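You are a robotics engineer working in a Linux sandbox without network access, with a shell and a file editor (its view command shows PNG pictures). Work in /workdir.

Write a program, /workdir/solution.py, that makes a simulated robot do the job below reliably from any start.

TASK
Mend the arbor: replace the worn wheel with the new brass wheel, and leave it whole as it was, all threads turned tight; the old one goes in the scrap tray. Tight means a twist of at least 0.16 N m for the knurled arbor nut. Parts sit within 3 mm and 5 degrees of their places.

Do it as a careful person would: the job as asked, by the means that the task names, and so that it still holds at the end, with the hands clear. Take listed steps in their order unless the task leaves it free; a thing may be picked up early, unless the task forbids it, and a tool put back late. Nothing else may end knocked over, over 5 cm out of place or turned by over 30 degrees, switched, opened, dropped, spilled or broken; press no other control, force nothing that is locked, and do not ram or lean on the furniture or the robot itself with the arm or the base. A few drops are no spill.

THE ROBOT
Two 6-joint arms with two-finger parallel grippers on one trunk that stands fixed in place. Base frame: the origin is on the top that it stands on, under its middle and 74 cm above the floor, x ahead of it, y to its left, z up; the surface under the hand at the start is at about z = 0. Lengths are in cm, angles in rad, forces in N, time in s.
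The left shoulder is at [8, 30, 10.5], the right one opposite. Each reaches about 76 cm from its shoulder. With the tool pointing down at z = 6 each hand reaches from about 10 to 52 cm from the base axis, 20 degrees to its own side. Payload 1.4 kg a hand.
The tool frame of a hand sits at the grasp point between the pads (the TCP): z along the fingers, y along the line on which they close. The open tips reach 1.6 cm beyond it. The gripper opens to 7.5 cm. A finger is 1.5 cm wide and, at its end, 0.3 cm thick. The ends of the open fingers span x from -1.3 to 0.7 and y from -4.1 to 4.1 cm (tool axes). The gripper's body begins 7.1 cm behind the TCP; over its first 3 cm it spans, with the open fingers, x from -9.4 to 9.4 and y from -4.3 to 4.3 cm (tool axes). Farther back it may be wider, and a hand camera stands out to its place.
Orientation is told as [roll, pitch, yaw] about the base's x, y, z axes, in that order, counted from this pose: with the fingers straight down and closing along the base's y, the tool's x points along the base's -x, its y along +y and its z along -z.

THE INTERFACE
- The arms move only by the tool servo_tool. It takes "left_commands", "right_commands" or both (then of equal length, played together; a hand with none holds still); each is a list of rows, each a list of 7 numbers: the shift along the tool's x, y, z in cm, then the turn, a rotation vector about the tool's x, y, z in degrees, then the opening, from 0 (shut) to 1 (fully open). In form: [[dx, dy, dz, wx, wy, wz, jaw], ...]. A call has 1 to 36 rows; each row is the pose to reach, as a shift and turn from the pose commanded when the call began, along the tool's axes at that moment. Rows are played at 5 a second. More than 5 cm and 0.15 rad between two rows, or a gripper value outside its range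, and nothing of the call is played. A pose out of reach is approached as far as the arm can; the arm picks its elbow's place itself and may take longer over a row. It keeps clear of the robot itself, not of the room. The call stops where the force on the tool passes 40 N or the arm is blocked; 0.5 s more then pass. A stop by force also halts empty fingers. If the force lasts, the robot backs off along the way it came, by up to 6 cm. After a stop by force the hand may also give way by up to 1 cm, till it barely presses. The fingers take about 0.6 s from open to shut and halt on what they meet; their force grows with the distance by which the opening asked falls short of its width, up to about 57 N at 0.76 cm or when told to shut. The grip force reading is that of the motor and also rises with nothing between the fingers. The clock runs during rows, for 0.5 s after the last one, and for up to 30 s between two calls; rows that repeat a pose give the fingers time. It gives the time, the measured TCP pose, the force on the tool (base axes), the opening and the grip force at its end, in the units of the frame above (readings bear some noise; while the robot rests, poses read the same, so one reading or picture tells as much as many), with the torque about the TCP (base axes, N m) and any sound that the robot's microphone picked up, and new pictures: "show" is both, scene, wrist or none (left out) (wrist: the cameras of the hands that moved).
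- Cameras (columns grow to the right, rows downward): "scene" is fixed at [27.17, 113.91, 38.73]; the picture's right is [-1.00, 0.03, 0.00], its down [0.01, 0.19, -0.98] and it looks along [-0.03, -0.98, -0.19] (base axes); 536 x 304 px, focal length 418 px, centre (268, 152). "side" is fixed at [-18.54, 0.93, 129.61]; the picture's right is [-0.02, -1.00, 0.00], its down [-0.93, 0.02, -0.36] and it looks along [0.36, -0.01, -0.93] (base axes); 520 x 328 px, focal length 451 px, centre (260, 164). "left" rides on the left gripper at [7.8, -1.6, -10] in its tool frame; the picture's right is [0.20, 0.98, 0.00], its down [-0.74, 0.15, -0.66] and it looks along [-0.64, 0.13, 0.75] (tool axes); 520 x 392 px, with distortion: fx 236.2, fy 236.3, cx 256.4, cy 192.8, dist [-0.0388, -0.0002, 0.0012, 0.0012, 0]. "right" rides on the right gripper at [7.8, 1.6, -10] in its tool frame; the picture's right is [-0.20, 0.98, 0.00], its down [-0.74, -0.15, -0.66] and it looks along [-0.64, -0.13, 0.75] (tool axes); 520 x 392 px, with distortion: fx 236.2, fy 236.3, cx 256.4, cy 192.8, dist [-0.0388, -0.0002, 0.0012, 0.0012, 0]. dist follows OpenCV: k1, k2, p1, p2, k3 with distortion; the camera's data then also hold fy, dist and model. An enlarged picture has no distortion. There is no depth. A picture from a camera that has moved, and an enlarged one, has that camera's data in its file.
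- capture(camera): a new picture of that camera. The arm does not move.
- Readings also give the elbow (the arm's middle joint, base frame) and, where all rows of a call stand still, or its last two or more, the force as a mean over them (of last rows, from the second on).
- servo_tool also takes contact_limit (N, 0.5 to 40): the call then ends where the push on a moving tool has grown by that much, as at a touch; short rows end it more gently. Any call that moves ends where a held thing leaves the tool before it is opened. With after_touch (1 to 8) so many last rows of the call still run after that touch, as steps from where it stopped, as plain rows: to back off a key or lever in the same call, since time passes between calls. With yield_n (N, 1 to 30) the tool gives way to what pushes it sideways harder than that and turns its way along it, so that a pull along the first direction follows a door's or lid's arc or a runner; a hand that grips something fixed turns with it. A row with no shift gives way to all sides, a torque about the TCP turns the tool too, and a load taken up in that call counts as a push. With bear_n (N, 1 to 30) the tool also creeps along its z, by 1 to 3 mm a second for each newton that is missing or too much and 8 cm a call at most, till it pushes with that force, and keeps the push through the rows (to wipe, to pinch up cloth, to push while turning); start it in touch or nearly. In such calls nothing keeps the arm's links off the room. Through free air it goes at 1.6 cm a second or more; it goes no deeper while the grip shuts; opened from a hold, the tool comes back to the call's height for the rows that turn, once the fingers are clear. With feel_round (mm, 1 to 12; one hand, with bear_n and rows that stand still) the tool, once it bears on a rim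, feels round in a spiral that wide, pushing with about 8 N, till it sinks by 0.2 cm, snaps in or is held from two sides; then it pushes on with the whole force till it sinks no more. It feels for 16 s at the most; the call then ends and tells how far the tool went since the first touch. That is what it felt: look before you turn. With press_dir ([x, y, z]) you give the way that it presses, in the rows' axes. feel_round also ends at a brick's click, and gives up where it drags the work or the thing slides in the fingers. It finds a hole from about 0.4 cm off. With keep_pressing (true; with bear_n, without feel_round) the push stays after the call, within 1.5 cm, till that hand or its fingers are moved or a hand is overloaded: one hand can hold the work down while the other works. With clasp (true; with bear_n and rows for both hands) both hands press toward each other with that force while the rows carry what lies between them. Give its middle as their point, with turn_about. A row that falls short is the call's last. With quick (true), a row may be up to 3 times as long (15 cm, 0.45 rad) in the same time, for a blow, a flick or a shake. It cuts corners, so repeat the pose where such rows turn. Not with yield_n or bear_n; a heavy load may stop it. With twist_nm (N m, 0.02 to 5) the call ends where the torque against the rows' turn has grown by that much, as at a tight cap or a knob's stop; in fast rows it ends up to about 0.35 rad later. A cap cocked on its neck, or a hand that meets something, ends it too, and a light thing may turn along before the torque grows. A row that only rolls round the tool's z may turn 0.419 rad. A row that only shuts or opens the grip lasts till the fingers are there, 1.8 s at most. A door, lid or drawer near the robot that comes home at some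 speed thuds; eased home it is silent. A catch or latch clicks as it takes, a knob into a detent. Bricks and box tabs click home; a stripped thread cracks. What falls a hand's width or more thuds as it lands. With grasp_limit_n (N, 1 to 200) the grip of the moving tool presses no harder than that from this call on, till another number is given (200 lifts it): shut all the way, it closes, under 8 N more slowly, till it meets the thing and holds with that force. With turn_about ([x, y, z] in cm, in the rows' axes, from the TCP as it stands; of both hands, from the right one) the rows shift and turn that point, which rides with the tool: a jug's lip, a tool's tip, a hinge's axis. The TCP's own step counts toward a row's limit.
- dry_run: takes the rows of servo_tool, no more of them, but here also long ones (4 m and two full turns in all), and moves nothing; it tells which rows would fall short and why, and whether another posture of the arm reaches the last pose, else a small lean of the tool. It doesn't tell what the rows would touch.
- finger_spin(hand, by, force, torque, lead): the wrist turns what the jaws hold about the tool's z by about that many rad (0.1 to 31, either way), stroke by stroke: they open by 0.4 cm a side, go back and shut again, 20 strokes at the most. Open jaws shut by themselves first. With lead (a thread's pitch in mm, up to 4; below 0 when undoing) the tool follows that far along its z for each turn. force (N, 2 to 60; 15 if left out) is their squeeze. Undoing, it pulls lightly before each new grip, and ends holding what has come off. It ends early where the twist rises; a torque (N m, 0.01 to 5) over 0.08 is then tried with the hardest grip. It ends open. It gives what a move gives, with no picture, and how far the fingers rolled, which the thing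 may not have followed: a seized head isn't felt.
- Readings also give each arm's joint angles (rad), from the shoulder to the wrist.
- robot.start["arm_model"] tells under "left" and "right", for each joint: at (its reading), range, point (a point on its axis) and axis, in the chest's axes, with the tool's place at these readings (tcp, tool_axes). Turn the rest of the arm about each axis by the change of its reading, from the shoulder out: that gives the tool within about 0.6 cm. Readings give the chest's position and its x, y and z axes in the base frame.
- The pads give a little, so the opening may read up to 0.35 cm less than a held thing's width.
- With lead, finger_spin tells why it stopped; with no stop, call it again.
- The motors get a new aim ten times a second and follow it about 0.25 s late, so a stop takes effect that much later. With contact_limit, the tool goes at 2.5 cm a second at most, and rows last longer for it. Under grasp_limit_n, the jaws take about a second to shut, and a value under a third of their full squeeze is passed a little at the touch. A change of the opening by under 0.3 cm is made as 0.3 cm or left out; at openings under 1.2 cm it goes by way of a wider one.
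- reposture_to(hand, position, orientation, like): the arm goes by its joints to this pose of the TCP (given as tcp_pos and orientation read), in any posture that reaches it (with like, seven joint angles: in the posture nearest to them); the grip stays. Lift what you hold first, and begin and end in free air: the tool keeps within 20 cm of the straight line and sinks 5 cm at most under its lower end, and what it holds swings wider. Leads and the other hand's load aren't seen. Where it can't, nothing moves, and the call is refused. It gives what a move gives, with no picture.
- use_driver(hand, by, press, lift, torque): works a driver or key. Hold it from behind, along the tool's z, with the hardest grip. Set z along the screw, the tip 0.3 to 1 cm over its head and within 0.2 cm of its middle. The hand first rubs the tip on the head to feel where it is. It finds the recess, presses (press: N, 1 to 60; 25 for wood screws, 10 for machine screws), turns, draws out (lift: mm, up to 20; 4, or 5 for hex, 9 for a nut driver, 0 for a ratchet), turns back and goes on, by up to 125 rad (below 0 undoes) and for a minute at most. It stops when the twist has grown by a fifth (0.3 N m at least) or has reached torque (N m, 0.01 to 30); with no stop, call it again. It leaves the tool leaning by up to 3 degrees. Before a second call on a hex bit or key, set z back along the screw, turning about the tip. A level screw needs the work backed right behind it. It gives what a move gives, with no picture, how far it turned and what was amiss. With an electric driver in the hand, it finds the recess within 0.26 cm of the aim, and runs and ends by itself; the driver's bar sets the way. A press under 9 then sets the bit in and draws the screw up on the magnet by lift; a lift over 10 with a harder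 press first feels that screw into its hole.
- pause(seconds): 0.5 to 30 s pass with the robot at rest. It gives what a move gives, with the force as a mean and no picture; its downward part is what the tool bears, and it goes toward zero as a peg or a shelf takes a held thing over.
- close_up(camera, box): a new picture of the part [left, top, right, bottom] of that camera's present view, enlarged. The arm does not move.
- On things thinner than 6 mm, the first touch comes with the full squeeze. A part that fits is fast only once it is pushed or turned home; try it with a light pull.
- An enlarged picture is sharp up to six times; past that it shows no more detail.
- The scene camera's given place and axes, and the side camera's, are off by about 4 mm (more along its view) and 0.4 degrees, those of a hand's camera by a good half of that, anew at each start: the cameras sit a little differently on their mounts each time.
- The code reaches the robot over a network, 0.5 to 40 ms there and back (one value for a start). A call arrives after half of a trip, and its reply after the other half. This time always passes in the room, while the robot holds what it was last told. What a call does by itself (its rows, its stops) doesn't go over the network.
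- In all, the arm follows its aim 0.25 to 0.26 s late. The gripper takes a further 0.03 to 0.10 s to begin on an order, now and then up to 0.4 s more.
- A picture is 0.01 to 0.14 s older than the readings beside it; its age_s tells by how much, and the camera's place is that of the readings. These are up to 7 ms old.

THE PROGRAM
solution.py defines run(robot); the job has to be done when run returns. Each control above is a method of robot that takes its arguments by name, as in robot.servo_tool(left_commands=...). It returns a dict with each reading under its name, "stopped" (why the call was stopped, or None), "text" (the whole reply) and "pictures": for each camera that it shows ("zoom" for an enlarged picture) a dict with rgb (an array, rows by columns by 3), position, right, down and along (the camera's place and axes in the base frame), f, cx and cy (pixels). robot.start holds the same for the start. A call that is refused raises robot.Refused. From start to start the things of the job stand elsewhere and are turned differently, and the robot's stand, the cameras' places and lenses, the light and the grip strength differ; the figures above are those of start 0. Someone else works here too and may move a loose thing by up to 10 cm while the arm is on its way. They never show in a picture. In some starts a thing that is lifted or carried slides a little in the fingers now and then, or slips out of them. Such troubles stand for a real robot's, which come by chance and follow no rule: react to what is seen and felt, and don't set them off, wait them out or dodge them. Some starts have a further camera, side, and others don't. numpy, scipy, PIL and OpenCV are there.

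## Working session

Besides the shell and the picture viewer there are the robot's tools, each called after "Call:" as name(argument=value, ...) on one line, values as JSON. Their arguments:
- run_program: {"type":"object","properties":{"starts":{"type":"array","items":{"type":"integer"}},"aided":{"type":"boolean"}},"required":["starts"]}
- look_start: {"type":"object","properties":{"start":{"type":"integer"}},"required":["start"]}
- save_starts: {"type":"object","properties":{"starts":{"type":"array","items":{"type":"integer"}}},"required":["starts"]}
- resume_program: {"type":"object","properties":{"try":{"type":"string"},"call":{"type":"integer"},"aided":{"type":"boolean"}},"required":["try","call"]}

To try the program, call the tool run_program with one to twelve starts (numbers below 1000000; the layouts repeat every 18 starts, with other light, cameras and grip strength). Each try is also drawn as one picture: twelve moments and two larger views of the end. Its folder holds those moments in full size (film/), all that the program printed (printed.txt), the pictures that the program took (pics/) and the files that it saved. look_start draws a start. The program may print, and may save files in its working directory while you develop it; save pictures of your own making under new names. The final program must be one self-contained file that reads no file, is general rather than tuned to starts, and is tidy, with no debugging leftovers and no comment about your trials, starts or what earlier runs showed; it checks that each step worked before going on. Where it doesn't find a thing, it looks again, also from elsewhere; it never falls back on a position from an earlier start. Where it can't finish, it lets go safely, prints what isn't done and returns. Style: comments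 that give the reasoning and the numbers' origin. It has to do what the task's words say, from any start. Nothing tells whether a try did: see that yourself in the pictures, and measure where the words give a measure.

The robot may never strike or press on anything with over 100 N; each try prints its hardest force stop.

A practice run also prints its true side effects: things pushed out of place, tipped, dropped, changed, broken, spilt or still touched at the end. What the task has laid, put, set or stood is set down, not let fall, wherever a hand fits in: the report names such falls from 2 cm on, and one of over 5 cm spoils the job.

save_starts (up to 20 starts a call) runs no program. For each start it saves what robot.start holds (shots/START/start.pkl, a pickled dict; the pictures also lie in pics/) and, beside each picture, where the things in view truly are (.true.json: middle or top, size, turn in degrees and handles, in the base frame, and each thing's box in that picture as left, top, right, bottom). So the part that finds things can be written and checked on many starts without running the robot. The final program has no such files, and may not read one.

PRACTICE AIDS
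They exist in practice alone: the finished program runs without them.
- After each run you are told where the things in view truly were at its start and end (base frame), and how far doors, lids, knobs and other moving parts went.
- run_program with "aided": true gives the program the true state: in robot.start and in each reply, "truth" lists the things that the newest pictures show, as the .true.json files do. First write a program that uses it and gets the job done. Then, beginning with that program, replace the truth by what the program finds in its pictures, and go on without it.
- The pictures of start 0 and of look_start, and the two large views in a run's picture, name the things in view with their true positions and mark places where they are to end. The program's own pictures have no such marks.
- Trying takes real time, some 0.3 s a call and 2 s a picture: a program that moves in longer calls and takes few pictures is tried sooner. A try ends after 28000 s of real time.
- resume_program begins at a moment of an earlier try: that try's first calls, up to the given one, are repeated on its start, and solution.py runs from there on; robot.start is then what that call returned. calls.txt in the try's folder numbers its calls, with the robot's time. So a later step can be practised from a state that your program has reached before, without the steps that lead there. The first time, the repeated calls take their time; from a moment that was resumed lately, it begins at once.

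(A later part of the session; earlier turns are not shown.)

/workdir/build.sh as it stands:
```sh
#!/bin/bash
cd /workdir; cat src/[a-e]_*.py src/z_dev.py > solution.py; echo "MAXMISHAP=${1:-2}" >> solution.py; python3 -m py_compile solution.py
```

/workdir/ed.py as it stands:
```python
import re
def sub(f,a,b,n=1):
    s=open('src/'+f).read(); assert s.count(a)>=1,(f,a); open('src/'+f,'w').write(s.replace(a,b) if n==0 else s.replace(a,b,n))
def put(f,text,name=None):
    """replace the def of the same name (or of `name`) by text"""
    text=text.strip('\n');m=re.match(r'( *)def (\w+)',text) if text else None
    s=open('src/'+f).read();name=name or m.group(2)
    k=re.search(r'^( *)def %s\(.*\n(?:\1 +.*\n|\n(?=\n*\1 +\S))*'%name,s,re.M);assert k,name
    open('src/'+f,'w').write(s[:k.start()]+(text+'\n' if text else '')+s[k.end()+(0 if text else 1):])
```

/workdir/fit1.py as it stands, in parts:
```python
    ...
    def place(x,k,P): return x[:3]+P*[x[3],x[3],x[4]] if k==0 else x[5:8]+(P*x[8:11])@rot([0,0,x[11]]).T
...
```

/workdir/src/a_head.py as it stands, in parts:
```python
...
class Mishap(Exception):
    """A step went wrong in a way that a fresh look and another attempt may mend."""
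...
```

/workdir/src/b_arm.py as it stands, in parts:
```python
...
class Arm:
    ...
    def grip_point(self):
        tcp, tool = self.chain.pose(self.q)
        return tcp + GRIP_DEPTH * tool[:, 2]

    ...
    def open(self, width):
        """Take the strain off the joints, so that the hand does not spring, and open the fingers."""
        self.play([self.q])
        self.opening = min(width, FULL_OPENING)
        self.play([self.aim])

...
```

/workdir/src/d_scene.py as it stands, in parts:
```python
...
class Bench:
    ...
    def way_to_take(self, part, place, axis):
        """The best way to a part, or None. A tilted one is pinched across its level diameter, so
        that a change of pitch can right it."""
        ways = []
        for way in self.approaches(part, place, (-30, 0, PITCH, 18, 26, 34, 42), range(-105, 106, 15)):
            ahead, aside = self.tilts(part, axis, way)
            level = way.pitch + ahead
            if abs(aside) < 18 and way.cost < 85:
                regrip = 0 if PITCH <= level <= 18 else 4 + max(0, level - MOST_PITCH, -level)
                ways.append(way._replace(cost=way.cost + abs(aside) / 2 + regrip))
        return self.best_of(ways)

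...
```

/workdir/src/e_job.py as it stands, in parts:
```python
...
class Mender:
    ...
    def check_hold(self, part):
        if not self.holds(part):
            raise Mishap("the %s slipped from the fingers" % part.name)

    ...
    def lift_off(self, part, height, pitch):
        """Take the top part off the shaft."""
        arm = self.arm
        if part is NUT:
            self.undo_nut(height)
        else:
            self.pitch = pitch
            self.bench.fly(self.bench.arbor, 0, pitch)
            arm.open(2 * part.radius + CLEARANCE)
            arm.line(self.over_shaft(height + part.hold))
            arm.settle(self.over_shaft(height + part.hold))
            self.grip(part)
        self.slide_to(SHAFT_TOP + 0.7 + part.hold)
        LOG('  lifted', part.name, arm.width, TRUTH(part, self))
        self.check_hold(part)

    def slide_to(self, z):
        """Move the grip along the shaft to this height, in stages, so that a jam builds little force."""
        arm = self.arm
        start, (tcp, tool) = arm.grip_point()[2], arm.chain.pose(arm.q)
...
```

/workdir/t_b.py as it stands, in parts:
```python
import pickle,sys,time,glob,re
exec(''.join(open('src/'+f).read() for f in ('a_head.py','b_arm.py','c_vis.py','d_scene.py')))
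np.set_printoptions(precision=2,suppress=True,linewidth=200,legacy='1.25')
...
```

Call:
run_program(starts=[31,40,45,48], aided=true)

```text
start 31: the program ran to its end; ended at 1409 s after 815 calls; force stops 0; side effects: none; picture: runs/028_start31/film.png
truly, at the start (base frame, cm): arbor flange middle [26.5, 5.0, 5.5], turned -90.0 degrees; steel wire wheel middle [26.5, 5.0, 6.5], turned -90.0 degrees; arbor spacer middle [26.5, 5.0, 7.7], turned -90.0 degrees; brass wheel middle [17.4, 13.6, 0.6], turned 24.0 degrees; stripping disc middle [26.5, 5.0, 11.4], turned -90.0 degrees; arbor flange middle [26.5, 5.0, 12.5], turned -90.0 degrees; knurled arbor nut middle [26.5, 5.0, 13.8], turned -90.0 degrees; worn wheel middle [26.5, 5.0, 8.9], turned -90.0 degrees; scrap top [23.5, -8.2, 0.4], turned -99.0 degrees; pedal body middle [35.5, 30.5, 3.9], turned -90.0 degrees; pedal dust cap middle [27.5, 28.2, 1.1], turned -90.0 degrees; knurled axle nut middle [27.5, 34.5, 0.6], turned -90.0 degrees; small green bearing middle [21.0, 34.5, 1.7], turned -90.0 degrees; large red bearing middle [21.0, 40.0, 1.7], turned -90.0 degrees; pedal reflector middle [21.0, 45.6, 3.7], turned -90.0 degrees; pedal leaflet middle [57.4, 51.0, 13.3], turned -90.0 degrees
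truly, at the end (base frame, cm): arbor flange middle [26.5, 5.0, 5.5], turned -90.0 degrees; steel wire wheel middle [26.5, 5.0, 6.5], turned -90.0 degrees; arbor spacer middle [26.5, 5.0, 7.7], turned -90.0 degrees; brass wheel middle [12.6, -5.0, 0.6], turned -15.0 degrees; arbor spacer middle [34.8, 18.1, 0.6], turned 84.0 degrees; stripping disc middle [25.9, 16.6, 0.7], turned -81.0 degrees; arbor flange middle [34.6, 12.3, 0.5], turned -141.0 degrees; knurled arbor nut middle [15.5, 4.9, 0.9], turned -25.0 degrees; worn wheel middle [26.5, 5.0, 8.9], turned -90.0 degrees; scrap top [23.5, -8.2, 0.4], turned -99.0 degrees; pedal body middle [35.5, 30.5, 3.9], turned -90.0 degrees; pedal dust cap middle [27.5, 28.2, 1.1], turned -90.0 degrees; knurled axle nut middle [27.5, 34.5, 0.6], turned -90.0 degrees; small green bearing middle [21.0, 34.5, 1.7], turned -90.0 degrees; large red bearing middle [21.0, 40.0, 1.7], turned -90.0 degrees; pedal reflector middle [21.0, 45.6, 3.7], turned -90.0 degrees
ok spacer [4.75 4.5 ] -45 42 64 96
ok stripping disc [6.25 4.75] -45 42 31 101
ok flange [ 7.   -0.25] -75 42 72 103
Mishap: a pose was out of reach
ok nut [43.5 15.5] 15 34 22 106
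ok brass wheel [33.25 22.  ] -60 12 1 46
ok spacer [34.25 15.75] 105 18 6 58
ok stripping disc [30. 17.] 45 12 0 55
ok nut [42.5   7.25] 0 42 28 90

start 40: the program ran to its end; ended at 950 s after 544 calls; force stops 0; side effects: none; picture: runs/028_start40/film.png
truly, at the start (base frame, cm): steel wire wheel middle [31.5, 10.0, 6.5], turned -90.0 degrees; arbor spacer middle [31.5, 10.0, 7.7], turned -90.0 degrees; brass wheel middle [24.6, 17.9, 0.6], turned -31.0 degrees; stripping disc middle [31.5, 10.0, 11.4], turned -90.0 degrees; arbor flange middle [31.5, 10.0, 12.5], turned -90.0 degrees; knurled arbor nut middle [31.5, 10.0, 13.8], turned -90.0 degrees; worn wheel middle [31.5, 10.0, 8.9], turned -90.0 degrees; scrap top [20.7, -6.7, 0.4], turned -59.0 degrees; pedal body middle [40.5, 35.5, 3.9], turned -90.0 degrees; pedal dust cap middle [32.5, 33.2, 1.1], turned -90.0 degrees; knurled axle nut middle [32.5, 39.5, 0.6], turned -90.0 degrees; small green bearing middle [26.0, 39.5, 1.7], turned -90.0 degrees; large red bearing middle [26.0, 45.0, 1.7], turned -90.0 degrees; arbor leaflet middle [51.8, 2.6, 13.3], turned -107.0 degrees; scrap tray middle [20.7, -6.7, 1.4], turned -59.0 degrees; pedal parts board middle [26.0, 56.0, 1.2], turned -90.0 degrees
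truly, at the end (base frame, cm): steel wire wheel middle [31.5, 10.0, 6.5], turned -90.0 degrees; arbor spacer middle [31.5, 10.0, 7.7], turned -90.0 degrees; brass wheel middle [27.0, 28.4, 0.6], turned 173.0 degrees; arbor spacer middle [39.3, 19.6, 0.6], turned 67.0 degrees; stripping disc middle [20.0, 9.3, 0.7], turned -92.0 degrees; arbor flange middle [31.5, 22.4, 0.5], turned -67.0 degrees; knurled arbor nut middle [22.8, 16.6, 0.9], turned 130.0 degrees; worn wheel middle [31.5, 10.0, 8.9], turned -90.0 degrees; scrap top [20.8, -7.4, 0.4], turned -59.0 degrees; pedal dust cap middle [32.5, 33.2, 1.1], turned -90.0 degrees; pedal body middle [40.5, 35.5, 3.9], turned -90.0 degrees; small green bearing middle [26.0, 39.5, 1.7], turned -90.0 degrees; knurled axle nut middle [32.5, 39.5, 0.6], turned -90.0 degrees; large red bearing middle [26.0, 45.0, 1.7], turned -90.0 degrees; pedal reflector middle [26.0, 50.6, 3.7], turned -90.0 degrees; pedal reflector middle [26.0, 54.2, 3.7], turned -90.0 degrees
ok nut [15. 11.] 30 12 0 45
ok brass wheel [25.25  1.  ] 105 26 22 48
ok spacer [45.75 22.  ] -15 34 25 102
ok stripping disc [38.   23.75] -15 12 1 45
setup nut stopped in row 6 (left hand): the held thing left the tool; the commanded pose is now the measured one
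ok nut [34.25 17.5 ] -90 34 19 92

start 45: the program ran to its end; ended at 1667 s after 1081 calls; force stops 0; side effects: none; picture: runs/028_start45/film.png
truly, at the start (base frame, cm): steel wire wheel middle [26.5, 5.0, 6.5], turned -90.0 degrees; brass wheel middle [16.2, 14.4, 0.6], turned 110.0 degrees; stripping disc middle [26.5, 5.0, 11.4], turned -90.0 degrees; arbor flange middle [26.5, 5.0, 12.5], turned -90.0 degrees; knurled arbor nut middle [26.5, 5.0, 13.8], turned -90.0 degrees; worn wheel middle [26.5, 5.0, 8.9], turned -90.0 degrees; scrap top [18.0, -8.3, 0.4], turned -73.0 degrees; pedal body middle [35.5, 30.5, 3.9], turned -90.0 degrees; pedal dust cap middle [27.5, 28.2, 1.1], turned -90.0 degrees; knurled axle nut middle [27.5, 34.5, 0.6], turned -90.0 degrees; small green bearing middle [21.0, 34.5, 1.7], turned -90.0 degrees; large red bearing middle [21.0, 40.0, 1.7], turned -90.0 degrees; pedal reflector middle [21.0, 45.6, 3.7], turned -90.0 degrees; pedal leaflet middle [57.4, 51.0, 13.3], turned -90.0 degrees; pedal reflector middle [21.0, 49.2, 3.7], turned -90.0 degrees; arbor leaflet middle [47.5, -1.2, 13.3], turned -76.0 degrees
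truly, at the end (base frame, cm): steel wire wheel middle [26.5, 5.0, 6.5], turned -90.0 degrees; arbor spacer middle [26.5, 5.0, 7.7], turned -90.0 degrees; brass wheel middle [11.0, 49.8, 0.6], turned -147.0 degrees; stripping disc middle [15.5, 3.1, 0.7], turned -3.0 degrees; arbor flange middle [11.0, 10.8, 0.5], turned -145.0 degrees; knurled arbor nut middle [17.0, 10.7, 0.9], turned 86.0 degrees; worn wheel middle [26.5, 5.0, 8.9], turned -90.0 degrees; scrap top [18.3, -8.8, 0.4], turned -71.0 degrees; pedal body middle [35.5, 30.5, 3.9], turned -90.0 degrees; pedal dust cap middle [27.5, 28.2, 1.1], turned -90.0 degrees; knurled axle nut middle [27.5, 34.5, 0.6], turned -90.0 degrees; small green bearing middle [21.0, 34.5, 1.7], turned -90.0 degrees; large red bearing middle [21.0, 40.0, 1.7], turned -90.0 degrees; pedal reflector middle [21.0, 45.6, 3.7], turned -90.0 degrees; pedal reflector middle [21.0, 49.2, 3.7], turned -90.0 degrees; arbor leaflet middle [47.5, -1.2, 13.3], turned -76.0 degrees
Mishap: a pose was out of reach
Mishap: a pose was out of reach
Mishap: a pose was out of reach
ok spacer [5.25 3.75] -60 42 82 187
Mishap: a pose was out of reach
ok stripping disc [ 9.5  -1.75] 105 0 55 155
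setup flange the hand met something above the flange
ok flange [6.25 3.25] 105 -30 110 99
setup nut the hand met something above the nut
ok nut [7.25 1.75] 105 -30 67 48
ok brass wheel [19. 12.] 0 18 12 57
setup spacer the spacer was not found where the hand can take it
FAIL spacer [ 6.75 -2.  ] 75 -30 92 the spacer was not found where the hand can take it
ok stripping disc [15.   13.25] -45 12 0 45
ok nut [ 10.5 -10. ] -75 12 4 58

start 48: the program ran to its end; ended at 1367 s after 798 calls; force stops 0; side effects: none; picture: runs/028_start48/film.png
truly, at the start (base frame, cm): steel wire wheel middle [26.5, 5.0, 6.5], turned -90.0 degrees; arbor spacer middle [26.5, 5.0, 7.7], turned -90.0 degrees; brass wheel middle [20.8, 17.1, 0.6], turned -137.0 degrees; stripping disc middle [26.5, 5.0, 11.4], turned -90.0 degrees; arbor flange middle [26.5, 5.0, 12.5], turned -90.0 degrees; knurled arbor nut middle [26.5, 5.0, 13.8], turned -90.0 degrees; worn wheel middle [26.5, 5.0, 8.9], turned -90.0 degrees; scrap top [26.3, -9.9, 0.4], turned -71.0 degrees; pedal body middle [35.5, 30.5, 3.9], turned -90.0 degrees; pedal dust cap middle [27.5, 28.2, 1.1], turned -90.0 degrees; knurled axle nut middle [27.5, 34.5, 0.6], turned -90.0 degrees; small green bearing middle [21.0, 34.5, 1.7], turned -90.0 degrees; large red bearing middle [21.0, 40.0, 1.7], turned -90.0 degrees; pedal reflector middle [21.0, 45.6, 3.7], turned -90.0 degrees; scrap tray middle [26.3, -9.9, 1.4], turned -71.0 degrees; pedal leaflet middle [57.4, 51.0, 13.3], turned -90.0 degrees
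truly, at the end (base frame, cm): steel wire wheel middle [26.5, 5.0, 6.5], turned -90.0 degrees; arbor spacer middle [26.5, 5.0, 7.7], turned -90.0 degrees; brass wheel middle [15.7, 7.1, 0.6], turned 63.0 degrees; arbor spacer middle [26.2, 20.3, 0.6], turned -82.0 degrees; stripping disc middle [8.9, 46.9, 0.7], turned -78.0 degrees; arbor flange middle [12.7, 14.9, 0.5], turned 179.0 degrees; knurled arbor nut middle [21.3, 14.5, 0.9], turned 124.0 degrees; worn wheel middle [26.5, 5.0, 8.9], turned -90.0 degrees; scrap top [26.3, -9.9, 0.4], turned -71.0 degrees; pedal body middle [35.5, 30.5, 3.9], turned -89.0 degrees; pedal dust cap middle [27.5, 28.2, 1.1], turned -90.0 degrees; knurled axle nut middle [27.5, 34.5, 0.6], turned -90.0 degrees; small green bearing middle [21.0, 34.5, 1.7], turned -90.0 degrees; large red bearing middle [21.0, 40.0, 1.7], turned -90.0 degrees; pedal reflector middle [21.0, 45.6, 3.7], turned -90.0 degrees; scrap tray middle [26.3, -9.9, 1.4], turned -71.0 degrees
no way spacer [5.   4.25 0.  ]
setup spacer a pose was out of reach
ok spacer [6.  2.5] -75 42 82 67
ok stripping disc [5.75 6.25] -45 34 16 96
setup flange the hand met something above the flange
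ok flange [ 6.75 -1.25] 90 -30 88 100
ok nut [20.25 11.75] -15 34 27 88
ok brass wheel [ 9.5 -7. ] 0 0 12 45
ok spacer [10.5  10.75] -60 12 2 48
ok stripping disc [12.25 -4.  ] 105 12 7 63
ok nut [33.25  4.25] 60 12 81 86
```

```bash
cd /workdir && python3 - <<'E'
from ed import *
D,J='d_scene.py','e_job.py'
sub(D,'way.cost < 85:','way.cost < 100:')
sub(J,'''        self.check_hold(part)
        arm.open(arm.width + release)
''','''        self.check_hold(part)
        if arm.grip_point()[2] > place[2] + hang + 1.5:
            raise Mishap("the %s met something on its way down" % part.name)
        arm.open(arm.width + release)
''')
E
./build.sh 30; cat tools_sum.py | head -30
```

```text
import json,glob,sys,pickle,os
for s in sorted(int(x) for x in os.listdir('shots')):
    if len(sys.argv)>1 and str(s) not in sys.argv[1:]: continue
    T={}
    for f in glob.glob(f'shots/{s}/pics/*.true.json'):
        for t in json.load(open(f))['things']:
            T[t['name']]=t
    d=pickle.load(open(f'shots/{s}/start.pkl','rb'))
    g=lambda n:(T[n]['centre'],T[n]['yaw']) if n in T else None
    known={'steel wire wheel','arbor spacer','brass wheel','stripping disc','arbor flange','knurled arbor nut','worn wheel','scrap','pedal body','pedal dust cap','knurled axle nut','scrap tray','small green bearing','large red bearing','pedal reflector','pedal leaflet','arbor leaflet','pedal parts board'}
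    print(s,list(d['pictures']).count('side'),'worn',g('worn wheel'),'brass',g('brass wheel'),'tray',g('scrap tray'),'leaf',g('arbor leaflet'),'ped',g('pedal body'),[ (n,T[n].get('centre'),T[n]['size']) for n in T if n not in known])
```

Call:
run_program(starts=[52,53,54,55,57,58,59,60,61,62,63,64], aided=true)

```text
start 52: the program ran to its end; ended at 988 s after 525 calls; force stops 0; side effects: none; picture: runs/029_start52/film.png
truly, at the start (base frame, cm): steel wire wheel middle [26.5, 5.0, 6.5], turned -90.0 degrees; brass wheel middle [35.5, 8.4, 0.6], turned -8.0 degrees; stripping disc middle [26.5, 5.0, 11.4], turned -90.0 degrees; arbor flange middle [26.5, 5.0, 12.5], turned -90.0 degrees; knurled arbor nut middle [26.5, 5.0, 13.8], turned -90.0 degrees; worn wheel middle [26.5, 5.0, 8.9], turned -90.0 degrees; scrap top [20.5, -9.7, 0.4], turned -116.0 degrees; pedal body middle [35.5, 30.5, 3.9], turned -90.0 degrees; pedal dust cap middle [27.5, 28.2, 1.1], turned -90.0 degrees; pedal leaflet middle [57.4, 51.0, 13.3], turned -90.0 degrees; pedal reflector middle [21.0, 49.2, 3.7], turned -90.0 degrees; arbor leaflet middle [51.5, 3.0, 13.3], turned -89.0 degrees; scrap tray middle [20.5, -9.7, 1.4], turned -116.0 degrees; pedal parts board middle [21.0, 51.0, 1.2], turned -90.0 degrees; pedal reflector middle [21.0, 52.8, 3.7], turned -90.0 degrees; pedal reflector middle [21.0, 56.4, 3.7], turned -90.0 degrees
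truly, at the end (base frame, cm): steel wire wheel middle [26.5, 5.0, 6.5], turned -90.0 degrees; brass wheel middle [26.5, 5.0, 8.9], turned -126.0 degrees; stripping disc middle [26.5, 5.0, 11.4], turned -106.0 degrees; arbor flange middle [26.5, 5.0, 12.5], turned -155.0 degrees; knurled arbor nut middle [26.5, 5.0, 13.8], turned 30.0 degrees; worn wheel middle [20.3, -9.5, 1.0], turned -93.0 degrees; scrap top [20.5, -9.7, 0.4], turned -116.0 degrees; pedal body middle [35.5, 30.5, 3.9], turned -90.0 degrees; pedal dust cap middle [27.5, 28.2, 1.1], turned -90.0 degrees; pedal reflector middle [21.0, 49.2, 3.7], turned -90.0 degrees; scrap tray middle [20.5, -9.7, 1.4], turned -116.0 degrees; pedal reflector middle [21.0, 52.8, 3.7], turned -90.0 degrees; pedal parts board middle [21.0, 51.0, 1.2], turned -90.0 degrees; pedal reflector middle [21.0, 56.4, 3.7], turned -90.0 degrees; arbor leaflet middle [51.5, 3.0, 13.3], turned -89.0 degrees; pedal leaflet middle [57.4, 51.0, 13.3], turned -90.0 degrees
Mishap: stopped in row 8 (left hand): the held thing left the tool; the commanded pose is now the measured one
The arbor is mended and the worn wheel is in the scrap tray.

start 53: the program ran to its end; ended at 904 s after 488 calls; force stops 0; side effects: none; picture: runs/029_start53/film.png
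truly, at the start (base frame, cm): steel wire wheel middle [31.5, 10.0, 6.5], turned -90.0 degrees; brass wheel middle [37.1, 1.1, 0.6], turned -127.0 degrees; stripping disc middle [31.5, 10.0, 11.4], turned -90.0 degrees; arbor flange middle [31.5, 10.0, 12.5], turned -90.0 degrees; knurled arbor nut middle [31.5, 10.0, 13.8], turned -90.0 degrees; worn wheel middle [31.5, 10.0, 8.9], turned -90.0 degrees; scrap top [22.3, -9.8, 0.4], turned -90.0 degrees; pedal body middle [40.5, 35.5, 3.9], turned -90.0 degrees; pedal dust cap middle [32.5, 33.2, 1.1], turned -90.0 degrees; knurled axle nut middle [32.5, 39.5, 0.6], turned -90.0 degrees; small green bearing middle [26.0, 39.5, 1.7], turned -90.0 degrees; large red bearing middle [26.0, 45.0, 1.7], turned -90.0 degrees; pedal reflector middle [26.0, 50.6, 3.7], turned -90.0 degrees; scrap tray middle [22.3, -9.8, 1.4], turned -90.0 degrees; pedal reflector middle [26.0, 54.2, 3.7], turned -90.0 degrees; arbor leaflet middle [59.0, -4.4, 13.3], turned -81.0 degrees
truly, at the end (base frame, cm): steel wire wheel middle [31.5, 10.0, 6.5], turned -90.0 degrees; brass wheel middle [31.5, 10.0, 8.9], turned -152.0 degrees; stripping disc middle [31.5, 10.0, 11.4], turned -140.0 degrees; arbor flange middle [31.5, 10.0, 12.5], turned -86.0 degrees; knurled arbor nut middle [31.5, 10.0, 13.8], turned 51.0 degrees; worn wheel middle [22.1, -9.2, 1.0], turned -63.0 degrees; scrap top [22.3, -9.8, 0.4], turned -90.0 degrees; pedal dust cap middle [32.5, 33.2, 1.1], turned -90.0 degrees; pedal body middle [40.5, 35.5, 3.9], turned -90.0 degrees; small green bearing middle [26.0, 39.5, 1.7], turned -90.0 degrees; knurled axle nut middle [32.5, 39.5, 0.6], turned -90.0 degrees; large red bearing middle [26.0, 45.0, 1.7], turned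 -90.0 degrees; pedal reflector middle [26.0, 50.6, 3.7], turned -90.0 degrees; scrap tray middle [22.3, -9.8, 1.4], turned -90.0 degrees; pedal reflector middle [26.0, 54.2, 3.7], turned -90.0 degrees; arbor leaflet middle [59.0, -4.4, 13.3], turned -81.0 degrees
The arbor is mended and the worn wheel is in the scrap tray.

start 54: the program ran to its end; ended at 907 s after 481 calls; force stops 0; side effects: none; picture: runs/029_start54/film.png
truly, at the start (base frame, cm): arbor flange middle [26.5, 5.0, 5.5], turned -90.0 degrees; steel wire wheel middle [26.5, 5.0, 6.5], turned -90.0 degrees; arbor spacer middle [26.5, 5.0, 7.7], turned -90.0 degrees; brass wheel middle [26.8, 19.8, 0.6], turned 10.0 degrees; stripping disc middle [26.5, 5.0, 11.4], turned -90.0 degrees; arbor flange middle [26.5, 5.0, 12.5], turned -90.0 degrees; knurled arbor nut middle [26.5, 5.0, 13.8], turned -90.0 degrees; worn wheel middle [26.5, 5.0, 8.9], turned -90.0 degrees; scrap top [31.8, -14.0, 0.4], turned -107.0 degrees; pedal body middle [35.5, 30.5, 3.9], turned -90.0 degrees; pedal dust cap middle [27.5, 28.2, 1.1], turned -90.0 degrees; knurled axle nut middle [27.5, 34.5, 0.6], turned -90.0 degrees; scrap tray middle [31.8, -14.0, 1.4], turned -107.0 degrees; small green bearing middle [21.0, 34.5, 1.7], turned -90.0 degrees; large red bearing middle [21.0, 40.0, 1.7], turned -90.0 degrees; pedal leaflet middle [57.4, 51.0, 13.3], turned -90.0 degrees
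truly, at the end (base frame, cm): arbor flange middle [26.5, 5.0, 5.5], turned -90.0 degrees; steel wire wheel middle [26.5, 5.0, 6.5], turned -90.0 degrees; arbor spacer middle [26.5, 5.0, 7.7], turned -90.0 degrees; brass wheel middle [26.5, 5.0, 8.9], turned -18.0 degrees; stripping disc middle [26.5, 5.0, 11.4], turned -92.0 degrees; arbor flange middle [26.5, 5.0, 12.5], turned -89.0 degrees; knurled arbor nut middle [26.5, 5.0, 13.8], turned 29.0 degrees; worn wheel middle [31.4, -13.5, 1.0], turned -83.0 degrees; scrap top [31.8, -14.0, 0.4], turned -107.0 degrees; pedal body middle [35.5, 30.5, 3.9], turned -90.0 degrees; pedal dust cap middle [27.5, 28.2, 1.1], turned -90.0 degrees; scrap tray middle [31.8, -14.0, 1.4], turned -107.0 degrees; knurled axle nut middle [27.5, 34.5, 0.6], turned -90.0 degrees; small green bearing middle [21.0, 34.5, 1.7], turned -90.0 degrees; large red bearing middle [21.0, 40.0, 1.7], turned -90.0 degrees; pedal reflector middle [21.0, 45.6, 3.7], turned -90.0 degrees
The arbor is mended and the worn wheel is in the scrap tray.

start 55: the program ran to its end; ended at 953 s after 519 calls; force stops 0; side effects: none; picture: runs/029_start55/film.png
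truly, at the start (base frame, cm): arbor flange middle [26.5, 5.0, 5.5], turned -90.0 degrees; steel wire wheel middle [26.5, 5.0, 6.5], turned -90.0 degrees; arbor spacer middle [26.5, 5.0, 7.7], turned -90.0 degrees; brass wheel middle [26.5, 19.4, 0.6], turned -34.0 degrees; arbor spacer middle [26.5, 5.0, 10.1], turned -90.0 degrees; stripping disc middle [26.5, 5.0, 11.4], turned -90.0 degrees; arbor flange middle [26.5, 5.0, 12.5], turned -90.0 degrees; knurled arbor nut middle [26.5, 5.0, 13.8], turned -90.0 degrees; worn wheel middle [26.5, 5.0, 8.9], turned -90.0 degrees; scrap top [24.9, -9.5, 0.4], turned -86.0 degrees; pedal body middle [35.5, 30.5, 3.9], turned -90.0 degrees; pedal dust cap middle [27.5, 28.2, 1.1], turned -90.0 degrees; knurled axle nut middle [27.5, 34.5, 0.6], turned -90.0 degrees; scrap tray middle [24.9, -9.5, 1.4], turned -86.0 degrees; pedal leaflet middle [57.4, 51.0, 13.3], turned -90.0 degrees; arbor leaflet middle [54.8, -1.1, 13.3], turned -90.0 degrees
truly, at the end (base frame, cm): arbor flange middle [26.5, 5.0, 5.5], turned -90.0 degrees; steel wire wheel middle [26.5, 5.0, 6.5], turned -90.0 degrees; arbor spacer middle [26.5, 5.0, 7.7], turned -90.0 degrees; brass wheel middle [26.5, 5.0, 8.9], turned -87.0 degrees; arbor spacer middle [26.5, 5.0, 10.1], turned -93.0 degrees; stripping disc middle [26.5, 5.0, 11.4], turned -101.0 degrees; arbor flange middle [26.5, 5.0, 12.5], turned -97.0 degrees; knurled arbor nut middle [26.5, 5.0, 13.8], turned 29.0 degrees; worn wheel middle [24.6, -9.0, 1.0], turned -74.0 degrees; scrap top [24.9, -9.5, 0.4], turned -86.0 degrees; pedal body middle [35.5, 30.5, 3.9], turned -90.0 degrees; pedal dust cap middle [27.5, 28.2, 1.1], turned -90.0 degrees; knurled axle nut middle [27.5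, 34.5, 0.6], turned -90.0 degrees; scrap tray middle [24.9, -9.5, 1.4], turned -86.0 degrees; arbor leaflet middle [54.8, -1.1, 13.3], turned -90.0 degrees; pedal leaflet middle [57.4, 51.0, 13.3], turned -90.0 degrees
Mishap: stopped in row 8 (left hand): the held thing left the tool; the commanded pose is now the measured one
The arbor is mended and the worn wheel is in the scrap tray.

start 57: the program ran to its end; ended at 1198 s after 701 calls; force stops 0; side effects: none; picture: runs/029_start57/film.png
truly, at the start (base frame, cm): steel wire wheel middle [31.5, 5.0, 6.5], turned -90.0 degrees; brass wheel middle [10.9, 1.5, 0.6], turned 103.0 degrees; stripping disc middle [31.5, 5.0, 11.4], turned -90.0 degrees; arbor flange middle [31.5, 5.0, 12.5], turned -90.0 degrees; knurled arbor nut middle [31.5, 5.0, 13.8], turned -90.0 degrees; worn wheel middle [31.5, 5.0, 8.9], turned -90.0 degrees; scrap top [35.1, -16.5, 0.4], turned -67.0 degrees; pedal body middle [40.5, 30.5, 3.9], turned -90.0 degrees; pedal dust cap middle [32.5, 28.2, 1.1], turned -90.0 degrees; knurled axle nut middle [32.5, 34.5, 0.6], turned -90.0 degrees; small green bearing middle [26.0, 34.5, 1.7], turned -90.0 degrees; scrap tray middle [35.1, -16.5, 1.4], turned -67.0 degrees; large red bearing middle [26.0, 40.0, 1.7], turned -90.0 degrees; pedal reflector middle [26.0, 45.6, 3.7], turned -90.0 degrees; pedal reflector middle [26.0, 49.2, 3.7], turned -90.0 degrees; pedal parts board middle [26.0, 51.0, 1.2], turned -90.0 degrees
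truly, at the end (base frame, cm): steel wire wheel middle [31.5, 5.0, 6.5], turned -90.0 degrees; brass wheel middle [31.5, 5.0, 8.9], turned -132.0 degrees; stripping disc middle [31.5, 5.0, 11.4], turned -86.0 degrees; knurled arbor nut middle [31.5, 5.0, 13.8], turned 150.0 degrees; worn wheel middle [34.9, -16.2, 1.0], turned -89.0 degrees; scrap top [35.1, -16.5, 0.4], turned -67.0 degrees; scrap tray middle [35.1, -16.5, 1.4], turned -67.0 degrees; small green bearing middle [26.0, 34.5, 1.7], turned -90.0 degrees; pedal dust cap middle [32.5, 28.2, 1.1], turned -90.0 degrees; pedal body middle [40.5, 30.5, 3.9], turned -90.0 degrees; knurled axle nut middle [32.5, 34.5, 0.6], turned -90.0 degrees; large red bearing middle [26.0, 40.0, 1.7], turned -90.0 degrees; pedal reflector middle [26.0, 45.6, 3.7], turned -90.0 degrees; pedal reflector middle [26.0, 49.2, 3.7], turned -90.0 degrees; pedal reflector middle [26.0, 52.8, 3.7], turned -90.0 degrees; pedal parts board middle [26.0, 51.0, 1.2], turned -90.0 degrees
Mishap: stopped in row 4 (left hand): the held thing left the tool; the commanded pose is now the measured one
The arbor is mended and the worn wheel is in the scrap tray.

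start 58: the program ran to its end; ended at 902 s after 483 calls; force stops 0; side effects: none; picture: runs/029_start58/film.png
truly, at the start (base frame, cm): steel wire wheel middle [31.5, 10.0, 6.5], turned -90.0 degrees; brass wheel middle [24.6, 17.9, 0.6], turned -31.0 degrees; stripping disc middle [31.5, 10.0, 11.4], turned -90.0 degrees; arbor flange middle [31.5, 10.0, 12.5], turned -90.0 degrees; knurled arbor nut middle [31.5, 10.0, 13.8], turned -90.0 degrees; worn wheel middle [31.5, 10.0, 8.9], turned -90.0 degrees; scrap top [20.7, -6.7, 0.4], turned -59.0 degrees; pedal body middle [40.5, 35.5, 3.9], turned -90.0 degrees; pedal dust cap middle [32.5, 33.2, 1.1], turned -90.0 degrees; knurled axle nut middle [32.5, 39.5, 0.6], turned -90.0 degrees; small green bearing middle [26.0, 39.5, 1.7], turned -90.0 degrees; large red bearing middle [26.0, 45.0, 1.7], turned -90.0 degrees; pedal reflector middle [26.0, 50.6, 3.7], turned -90.0 degrees; arbor leaflet middle [51.8, 2.6, 13.3], turned -107.0 degrees; pedal reflector middle [26.0, 54.2, 3.7], turned -90.0 degrees; scrap tray middle [20.7, -6.7, 1.4], turned -59.0 degrees
truly, at the end (base frame, cm): steel wire wheel middle [31.5, 10.0, 6.5], turned -90.0 degrees; brass wheel middle [31.5, 10.0, 8.9], turned -17.0 degrees; stripping disc middle [31.5, 10.0, 11.4], turned -105.0 degrees; arbor flange middle [31.5, 10.0, 12.5], turned -88.0 degrees; knurled arbor nut middle [31.5, 10.0, 13.8], turned 32.0 degrees; worn wheel middle [20.4, -6.1, 1.0], turned -152.0 degrees; scrap top [20.7, -6.7, 0.4], turned -59.0 degrees; pedal dust cap middle [32.5, 33.2, 1.1], turned -90.0 degrees; pedal body middle [40.5, 35.5, 3.9], turned -90.0 degrees; small green bearing middle [26.0, 39.5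, 1.7], turned -90.0 degrees; knurled axle nut middle [32.5, 39.5, 0.6], turned -90.0 degrees; large red bearing middle [26.0, 45.0, 1.7], turned -90.0 degrees; pedal reflector middle [26.0, 50.6, 3.7], turned -90.0 degrees; pedal reflector middle [26.0, 54.2, 3.7], turned -90.0 degrees; scrap tray middle [20.7, -6.7, 1.4], turned -59.0 degrees; pedal reflector middle [26.0, 57.8, 3.7], turned -90.0 degrees
The arbor is mended and the worn wheel is in the scrap tray.

start 59: the program ran to its end; ended at 916 s after 492 calls; force stops 0; side effects: none; picture: runs/029_start59/film.png
truly, at the start (base frame, cm): steel wire wheel middle [31.5, 5.0, 6.5], turned -90.0 degrees; brass wheel middle [30.8, 18.0, 0.6], turned -129.0 degrees; stripping disc middle [31.5, 5.0, 11.4], turned -90.0 degrees; arbor flange middle [31.5, 5.0, 12.5], turned -90.0 degrees; knurled arbor nut middle [31.5, 5.0, 13.8], turned -90.0 degrees; worn wheel middle [31.5, 5.0, 8.9], turned -90.0 degrees; scrap top [32.4, -15.1, 0.4], turned -116.0 degrees; pedal body middle [40.5, 30.5, 3.9], turned -90.0 degrees; pedal dust cap middle [32.5, 28.2, 1.1], turned -90.0 degrees; knurled axle nut middle [32.5, 34.5, 0.6], turned -90.0 degrees; small green bearing middle [26.0, 34.5, 1.7], turned -90.0 degrees; scrap tray middle [32.4, -15.1, 1.4], turned -116.0 degrees; large red bearing middle [26.0, 40.0, 1.7], turned -90.0 degrees; pedal reflector middle [26.0, 45.6, 3.7], turned -90.0 degrees; pedal reflector middle [26.0, 49.2, 3.7], turned -90.0 degrees; pedal parts board middle [26.0, 51.0, 1.2], turned -90.0 degrees
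truly, at the end (base frame, cm): steel wire wheel middle [31.5, 5.0, 6.5], turned -90.0 degrees; brass wheel middle [31.5, 5.0, 8.9], turned -164.0 degrees; stripping disc middle [31.5, 5.0, 11.4], turned -134.0 degrees; arbor flange middle [31.5, 5.0, 12.5], turned -76.0 degrees; knurled arbor nut middle [31.5, 5.0, 13.8], turned 28.0 degrees; worn wheel middle [32.1, -14.4, 1.0], turned -90.0 degrees; scrap top [32.4, -15.1, 0.4], turned -116.0 degrees; scrap tray middle [32.4, -15.1, 1.4], turned -116.0 degrees; pedal dust cap middle [32.5, 28.2, 1.1], turned -90.0 degrees; pedal body middle [40.5, 30.5, 3.9], turned -90.0 degrees; small green bearing middle [26.0, 34.5, 1.7], turned -90.0 degrees; knurled axle nut middle [32.5, 34.5, 0.6], turned -90.0 degrees; large red bearing middle [26.0, 40.0, 1.7], turned -90.0 degrees; pedal reflector middle [26.0, 45.6, 3.7], turned -90.0 degrees; pedal reflector middle [26.0, 49.2, 3.7], turned -90.0 degrees; pedal reflector middle [26.0, 52.8, 3.7], turned -90.0 degrees
The arbor is mended and the worn wheel is in the scrap tray.

start 60: the program ran to its end; ended at 923 s after 504 calls; force stops 0; side effects: none; picture: runs/029_start60/film.png
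truly, at the start (base frame, cm): steel wire wheel middle [31.5, 5.0, 6.5], turned -90.0 degrees; arbor spacer middle [31.5, 5.0, 7.7], turned -90.0 degrees; brass wheel middle [21.3, 13.3, 0.6], turned 124.0 degrees; stripping disc middle [31.5, 5.0, 11.4], turned -90.0 degrees; arbor flange middle [31.5, 5.0, 12.5], turned -90.0 degrees; knurled arbor nut middle [31.5, 5.0, 13.8], turned -90.0 degrees; worn wheel middle [31.5, 5.0, 8.9], turned -90.0 degrees; scrap top [33.5, -16.2, 0.4], turned -90.0 degrees; pedal body middle [40.5, 30.5, 3.9], turned -90.0 degrees; pedal dust cap middle [32.5, 28.2, 1.1], turned -90.0 degrees; knurled axle nut middle [32.5, 34.5, 0.6], turned -90.0 degrees; small green bearing middle [26.0, 34.5, 1.7], turned -90.0 degrees; scrap tray middle [33.5, -16.2, 1.4], turned -90.0 degrees; pedal reflector middle [26.0, 45.6, 3.7], turned -90.0 degrees; pedal reflector middle [26.0, 49.2, 3.7], turned -90.0 degrees; arbor leaflet middle [55.1, -8.2, 13.3], turned -101.0 degrees
truly, at the end (base frame, cm): steel wire wheel middle [31.5, 5.0, 6.5], turned -90.0 degrees; arbor spacer middle [31.5, 5.0, 7.7], turned -90.0 degrees; brass wheel middle [31.5, 5.0, 8.9], turned 112.0 degrees; stripping disc middle [31.5, 5.0, 11.4], turned -89.0 degrees; arbor flange middle [31.5, 5.0, 12.5], turned -91.0 degrees; knurled arbor nut middle [31.5, 5.0, 13.8], turned 34.0 degrees; worn wheel middle [33.4, -15.9, 1.0], turned -73.0 degrees; scrap top [33.5, -16.2, 0.4], turned -90.0 degrees; scrap tray middle [33.5, -16.2, 1.4], turned -90.0 degrees; pedal body middle [40.5, 30.5, 3.9], turned -90.0 degrees; pedal dust cap middle [32.5, 28.2, 1.1], turned -90.0 degrees; small green bearing middle [26.0, 34.5, 1.7], turned -90.0 degrees; knurled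 axle nut middle [32.5, 34.5, 0.6], turned -90.0 degrees; pedal reflector middle [26.0, 45.6, 3.7], turned -90.0 degrees; pedal reflector middle [26.0, 49.2, 3.7], turned -90.0 degrees; arbor leaflet middle [55.1, -8.2, 13.3], turned -101.0 degrees
The arbor is mended and the worn wheel is in the scrap tray.

start 61: the program ran to its end; ended at 962 s after 518 calls; force stops 0; side effects: none; picture: runs/029_start61/film.png
truly, at the start (base frame, cm): steel wire wheel middle [31.5, 10.0, 6.5], turned -90.0 degrees; brass wheel middle [22.9, 29.0, 0.6], turned -26.0 degrees; stripping disc middle [31.5, 10.0, 11.4], turned -90.0 degrees; arbor flange middle [31.5, 10.0, 12.5], turned -90.0 degrees; knurled arbor nut middle [31.5, 10.0, 13.8], turned -90.0 degrees; worn wheel middle [31.5, 10.0, 8.9], turned -90.0 degrees; scrap top [21.9, -6.5, 0.4], turned -89.0 degrees; pedal body middle [40.5, 35.5, 3.9], turned -90.0 degrees; pedal dust cap middle [32.5, 33.2, 1.1], turned -90.0 degrees; knurled axle nut middle [32.5, 39.5, 0.6], turned -90.0 degrees; small green bearing middle [26.0, 39.5, 1.7], turned -90.0 degrees; large red bearing middle [26.0, 45.0, 1.7], turned -90.0 degrees; pedal reflector middle [26.0, 50.6, 3.7], turned -90.0 degrees; arbor leaflet middle [51.0, -2.9, 13.3], turned -77.0 degrees; pedal reflector middle [26.0, 54.2, 3.7], turned -90.0 degrees; scrap tray middle [21.9, -6.5, 1.4], turned -89.0 degrees
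truly, at the end (base frame, cm): steel wire wheel middle [31.5, 10.0, 6.5], turned -90.0 degrees; brass wheel middle [31.5, 10.0, 8.9], turned -15.0 degrees; stripping disc middle [31.5, 10.0, 11.4], turned -109.0 degrees; arbor flange middle [31.5, 10.0, 12.5], turned -87.0 degrees; knurled arbor nut middle [31.5, 10.0, 13.8], turned 43.0 degrees; worn wheel middle [21.8, -6.0, 1.0], turned -179.0 degrees; scrap top [21.9, -6.5, 0.4], turned -89.0 degrees; pedal dust cap middle [32.5, 33.2, 1.1], turned -90.0 degrees; pedal body middle [40.5, 35.5, 3.9], turned -90.0 degrees; small green bearing middle [26.0, 39.5, 1.7], turned -90.0 degrees; knurled axle nut middle [32.5, 39.5, 0.6], turned -90.0 degrees; large red bearing middle [26.0, 45.0, 1.7], turned -90.0 degrees; pedal reflector middle [26.0, 50.6, 3.7], turned -90.0 degrees; arbor leaflet middle [51.0, -2.9, 13.3], turned -77.0 degrees; pedal reflector middle [26.0, 54.2, 3.7], turned -90.0 degrees; scrap tray middle [21.9, -6.5, 1.4], turned -89.0 degrees
The arbor is mended and the worn wheel is in the scrap tray.

start 62: the program ran to its end; ended at 983 s after 549 calls; force stops 0; side effects: none; picture: runs/029_start62/film.png
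truly, at the start (base frame, cm): steel wire wheel middle [31.5, 5.0, 6.5], turned -90.0 degrees; arbor spacer middle [31.5, 5.0, 7.7], turned -90.0 degrees; brass wheel middle [14.6, 3.8, 0.6], turned 102.0 degrees; arbor spacer middle [31.5, 5.0, 10.1], turned -90.0 degrees; stripping disc middle [31.5, 5.0, 11.4], turned -90.0 degrees; arbor flange middle [31.5, 5.0, 12.5], turned -90.0 degrees; knurled arbor nut middle [31.5, 5.0, 13.8], turned -90.0 degrees; worn wheel middle [31.5, 5.0, 8.9], turned -90.0 degrees; scrap top [22.7, -11.5, 0.4], turned -57.0 degrees; pedal body middle [40.5, 30.5, 3.9], turned -90.0 degrees; pedal dust cap middle [32.5, 28.2, 1.1], turned -90.0 degrees; knurled axle nut middle [32.5, 34.5, 0.6], turned -90.0 degrees; small green bearing middle [26.0, 34.5, 1.7], turned -90.0 degrees; large red bearing middle [26.0, 40.0, 1.7], turned -90.0 degrees; pedal reflector middle [26.0, 45.6, 3.7], turned -90.0 degrees; pedal reflector middle [26.0, 49.2, 3.7], turned -90.0 degrees
truly, at the end (base frame, cm): steel wire wheel middle [31.5, 5.0, 6.5], turned -90.0 degrees; arbor spacer middle [31.5, 5.0, 7.7], turned -90.0 degrees; brass wheel middle [31.5, 5.0, 8.9], turned 131.0 degrees; arbor spacer middle [31.5, 5.0, 10.1], turned -91.0 degrees; stripping disc middle [31.5, 5.0, 11.4], turned -116.0 degrees; arbor flange middle [31.5, 5.0, 12.5], turned -87.0 degrees; knurled arbor nut middle [31.5, 5.0, 13.8], turned 9.0 degrees; worn wheel middle [22.6, -11.2, 1.0], turned -159.0 degrees; scrap top [22.7, -11.5, 0.4], turned -57.0 degrees; pedal dust cap middle [32.5, 28.2, 1.1], turned -90.0 degrees; pedal body middle [40.5, 30.5, 3.9], turned -90.0 degrees; small green bearing middle [26.0, 34.5, 1.7], turned -90.0 degrees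; knurled axle nut middle [32.5, 34.5, 0.6], turned -90.0 degrees; large red bearing middle [26.0, 40.0, 1.7], turned -90.0 degrees; pedal reflector middle [26.0, 45.6, 3.7], turned -90.0 degrees; pedal reflector middle [26.0, 49.2, 3.7], turned -90.0 degrees
The arbor is mended and the worn wheel is in the scrap tray.

start 63: the program ran to its end; ended at 966 s after 533 calls; force stops 0; side effects: none; picture: runs/029_start63/film.png
truly, at the start (base frame, cm): steel wire wheel middle [26.5, 5.0, 6.5], turned -90.0 degrees; brass wheel middle [16.2, 14.4, 0.6], turned 110.0 degrees; stripping disc middle [26.5, 5.0, 11.4], turned -90.0 degrees; arbor flange middle [26.5, 5.0, 12.5], turned -90.0 degrees; knurled arbor nut middle [26.5, 5.0, 13.8], turned -90.0 degrees; worn wheel middle [26.5, 5.0, 8.9], turned -90.0 degrees; scrap top [18.0, -8.3, 0.4], turned -73.0 degrees; pedal body middle [35.5, 30.5, 3.9], turned -90.0 degrees; pedal dust cap middle [27.5, 28.2, 1.1], turned -90.0 degrees; knurled axle nut middle [27.5, 34.5, 0.6], turned -90.0 degrees; small green bearing middle [21.0, 34.5, 1.7], turned -90.0 degrees; large red bearing middle [21.0, 40.0, 1.7], turned -90.0 degrees; pedal reflector middle [21.0, 45.6, 3.7], turned -90.0 degrees; pedal leaflet middle [57.4, 51.0, 13.3], turned -90.0 degrees; pedal reflector middle [21.0, 49.2, 3.7], turned -90.0 degrees; arbor leaflet middle [47.5, -1.2, 13.3], turned -76.0 degrees
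truly, at the end (base frame, cm): steel wire wheel middle [26.5, 5.0, 6.5], turned -90.0 degrees; brass wheel middle [26.5, 5.0, 8.9], turned 160.0 degrees; stripping disc middle [26.5, 5.0, 11.4], turned -92.0 degrees; arbor flange middle [26.5, 5.0, 12.5], turned -146.0 degrees; knurled arbor nut middle [26.5, 5.0, 13.8], turned 27.0 degrees; worn wheel middle [17.8, -7.7, 1.0], turned -139.0 degrees; scrap top [18.0, -8.3, 0.4], turned -73.0 degrees; pedal body middle [35.5, 30.5, 3.9], turned -90.0 degrees; knurled axle nut middle [27.5, 34.5, 0.6], turned -90.0 degrees; small green bearing middle [21.0, 34.5, 1.7], turned -90.0 degrees; large red bearing middle [21.0, 40.0, 1.7], turned -90.0 degrees; pedal reflector middle [21.0, 45.6, 3.7], turned -90.0 degrees; pedal reflector middle [21.0, 49.2, 3.7], turned -90.0 degrees; arbor leaflet middle [47.5, -1.2, 13.3], turned -76.0 degrees; pedal reflector middle [21.0, 52.8, 3.7], turned -90.0 degrees; pedal parts board middle [21.0, 51.0, 1.2], turned -90.0 degrees
The arbor is mended and the worn wheel is in the scrap tray.

start 64: the program ran to its end; ended at 888 s after 479 calls; force stops 0; side effects: none; picture: runs/029_start64/film.png
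truly, at the start (base frame, cm): steel wire wheel middle [31.5, 10.0, 6.5], turned -90.0 degrees; brass wheel middle [39.4, 19.4, 0.6], turned 93.0 degrees; stripping disc middle [31.5, 10.0, 11.4], turned -90.0 degrees; arbor flange middle [31.5, 10.0, 12.5], turned -90.0 degrees; knurled arbor nut middle [31.5, 10.0, 13.8], turned -90.0 degrees; worn wheel middle [31.5, 10.0, 8.9], turned -90.0 degrees; scrap top [31.2, -6.3, 0.4], turned -118.0 degrees; pedal body middle [40.5, 35.5, 3.9], turned -90.0 degrees; pedal dust cap middle [32.5, 33.2, 1.1], turned -90.0 degrees; knurled axle nut middle [32.5, 39.5, 0.6], turned -90.0 degrees; small green bearing middle [26.0, 39.5, 1.7], turned -90.0 degrees; large red bearing middle [26.0, 45.0, 1.7], turned -90.0 degrees; pedal reflector middle [26.0, 50.6, 3.7], turned -90.0 degrees; scrap tray middle [31.2, -6.3, 1.4], turned -118.0 degrees; arbor leaflet middle [58.8, 7.3, 13.3], turned -101.0 degrees; pedal reflector middle [26.0, 54.2, 3.7], turned -90.0 degrees
truly, at the end (base frame, cm): steel wire wheel middle [31.5, 10.0, 6.5], turned -90.0 degrees; brass wheel middle [31.5, 10.0, 8.9], turned 86.0 degrees; stripping disc middle [31.5, 10.0, 11.4], turned -87.0 degrees; arbor flange middle [31.5, 10.0, 12.5], turned -87.0 degrees; knurled arbor nut middle [31.5, 10.0, 13.8], turned 25.0 degrees; worn wheel middle [31.0, -6.1, 1.0], turned -46.0 degrees; scrap top [31.2, -6.3, 0.4], turned -118.0 degrees; pedal dust cap middle [32.5, 33.2, 1.1], turned -90.0 degrees; pedal body middle [40.5, 35.5, 3.9], turned -90.0 degrees; small green bearing middle [26.0, 39.5, 1.7], turned -90.0 degrees; knurled axle nut middle [32.5, 39.5, 0.6], turned -90.0 degrees; large red bearing middle [26.0, 45.0, 1.7], turned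 -90.0 degrees; pedal reflector middle [26.0, 50.6, 3.7], turned -90.0 degrees; scrap tray middle [31.2, -6.3, 1.4], turned -118.0 degrees; pedal reflector middle [26.0, 54.2, 3.7], turned -90.0 degrees; pedal reflector middle [26.0, 57.8, 3.7], turned -90.0 degrees
The arbor is mended and the worn wheel is in the scrap tray.
```

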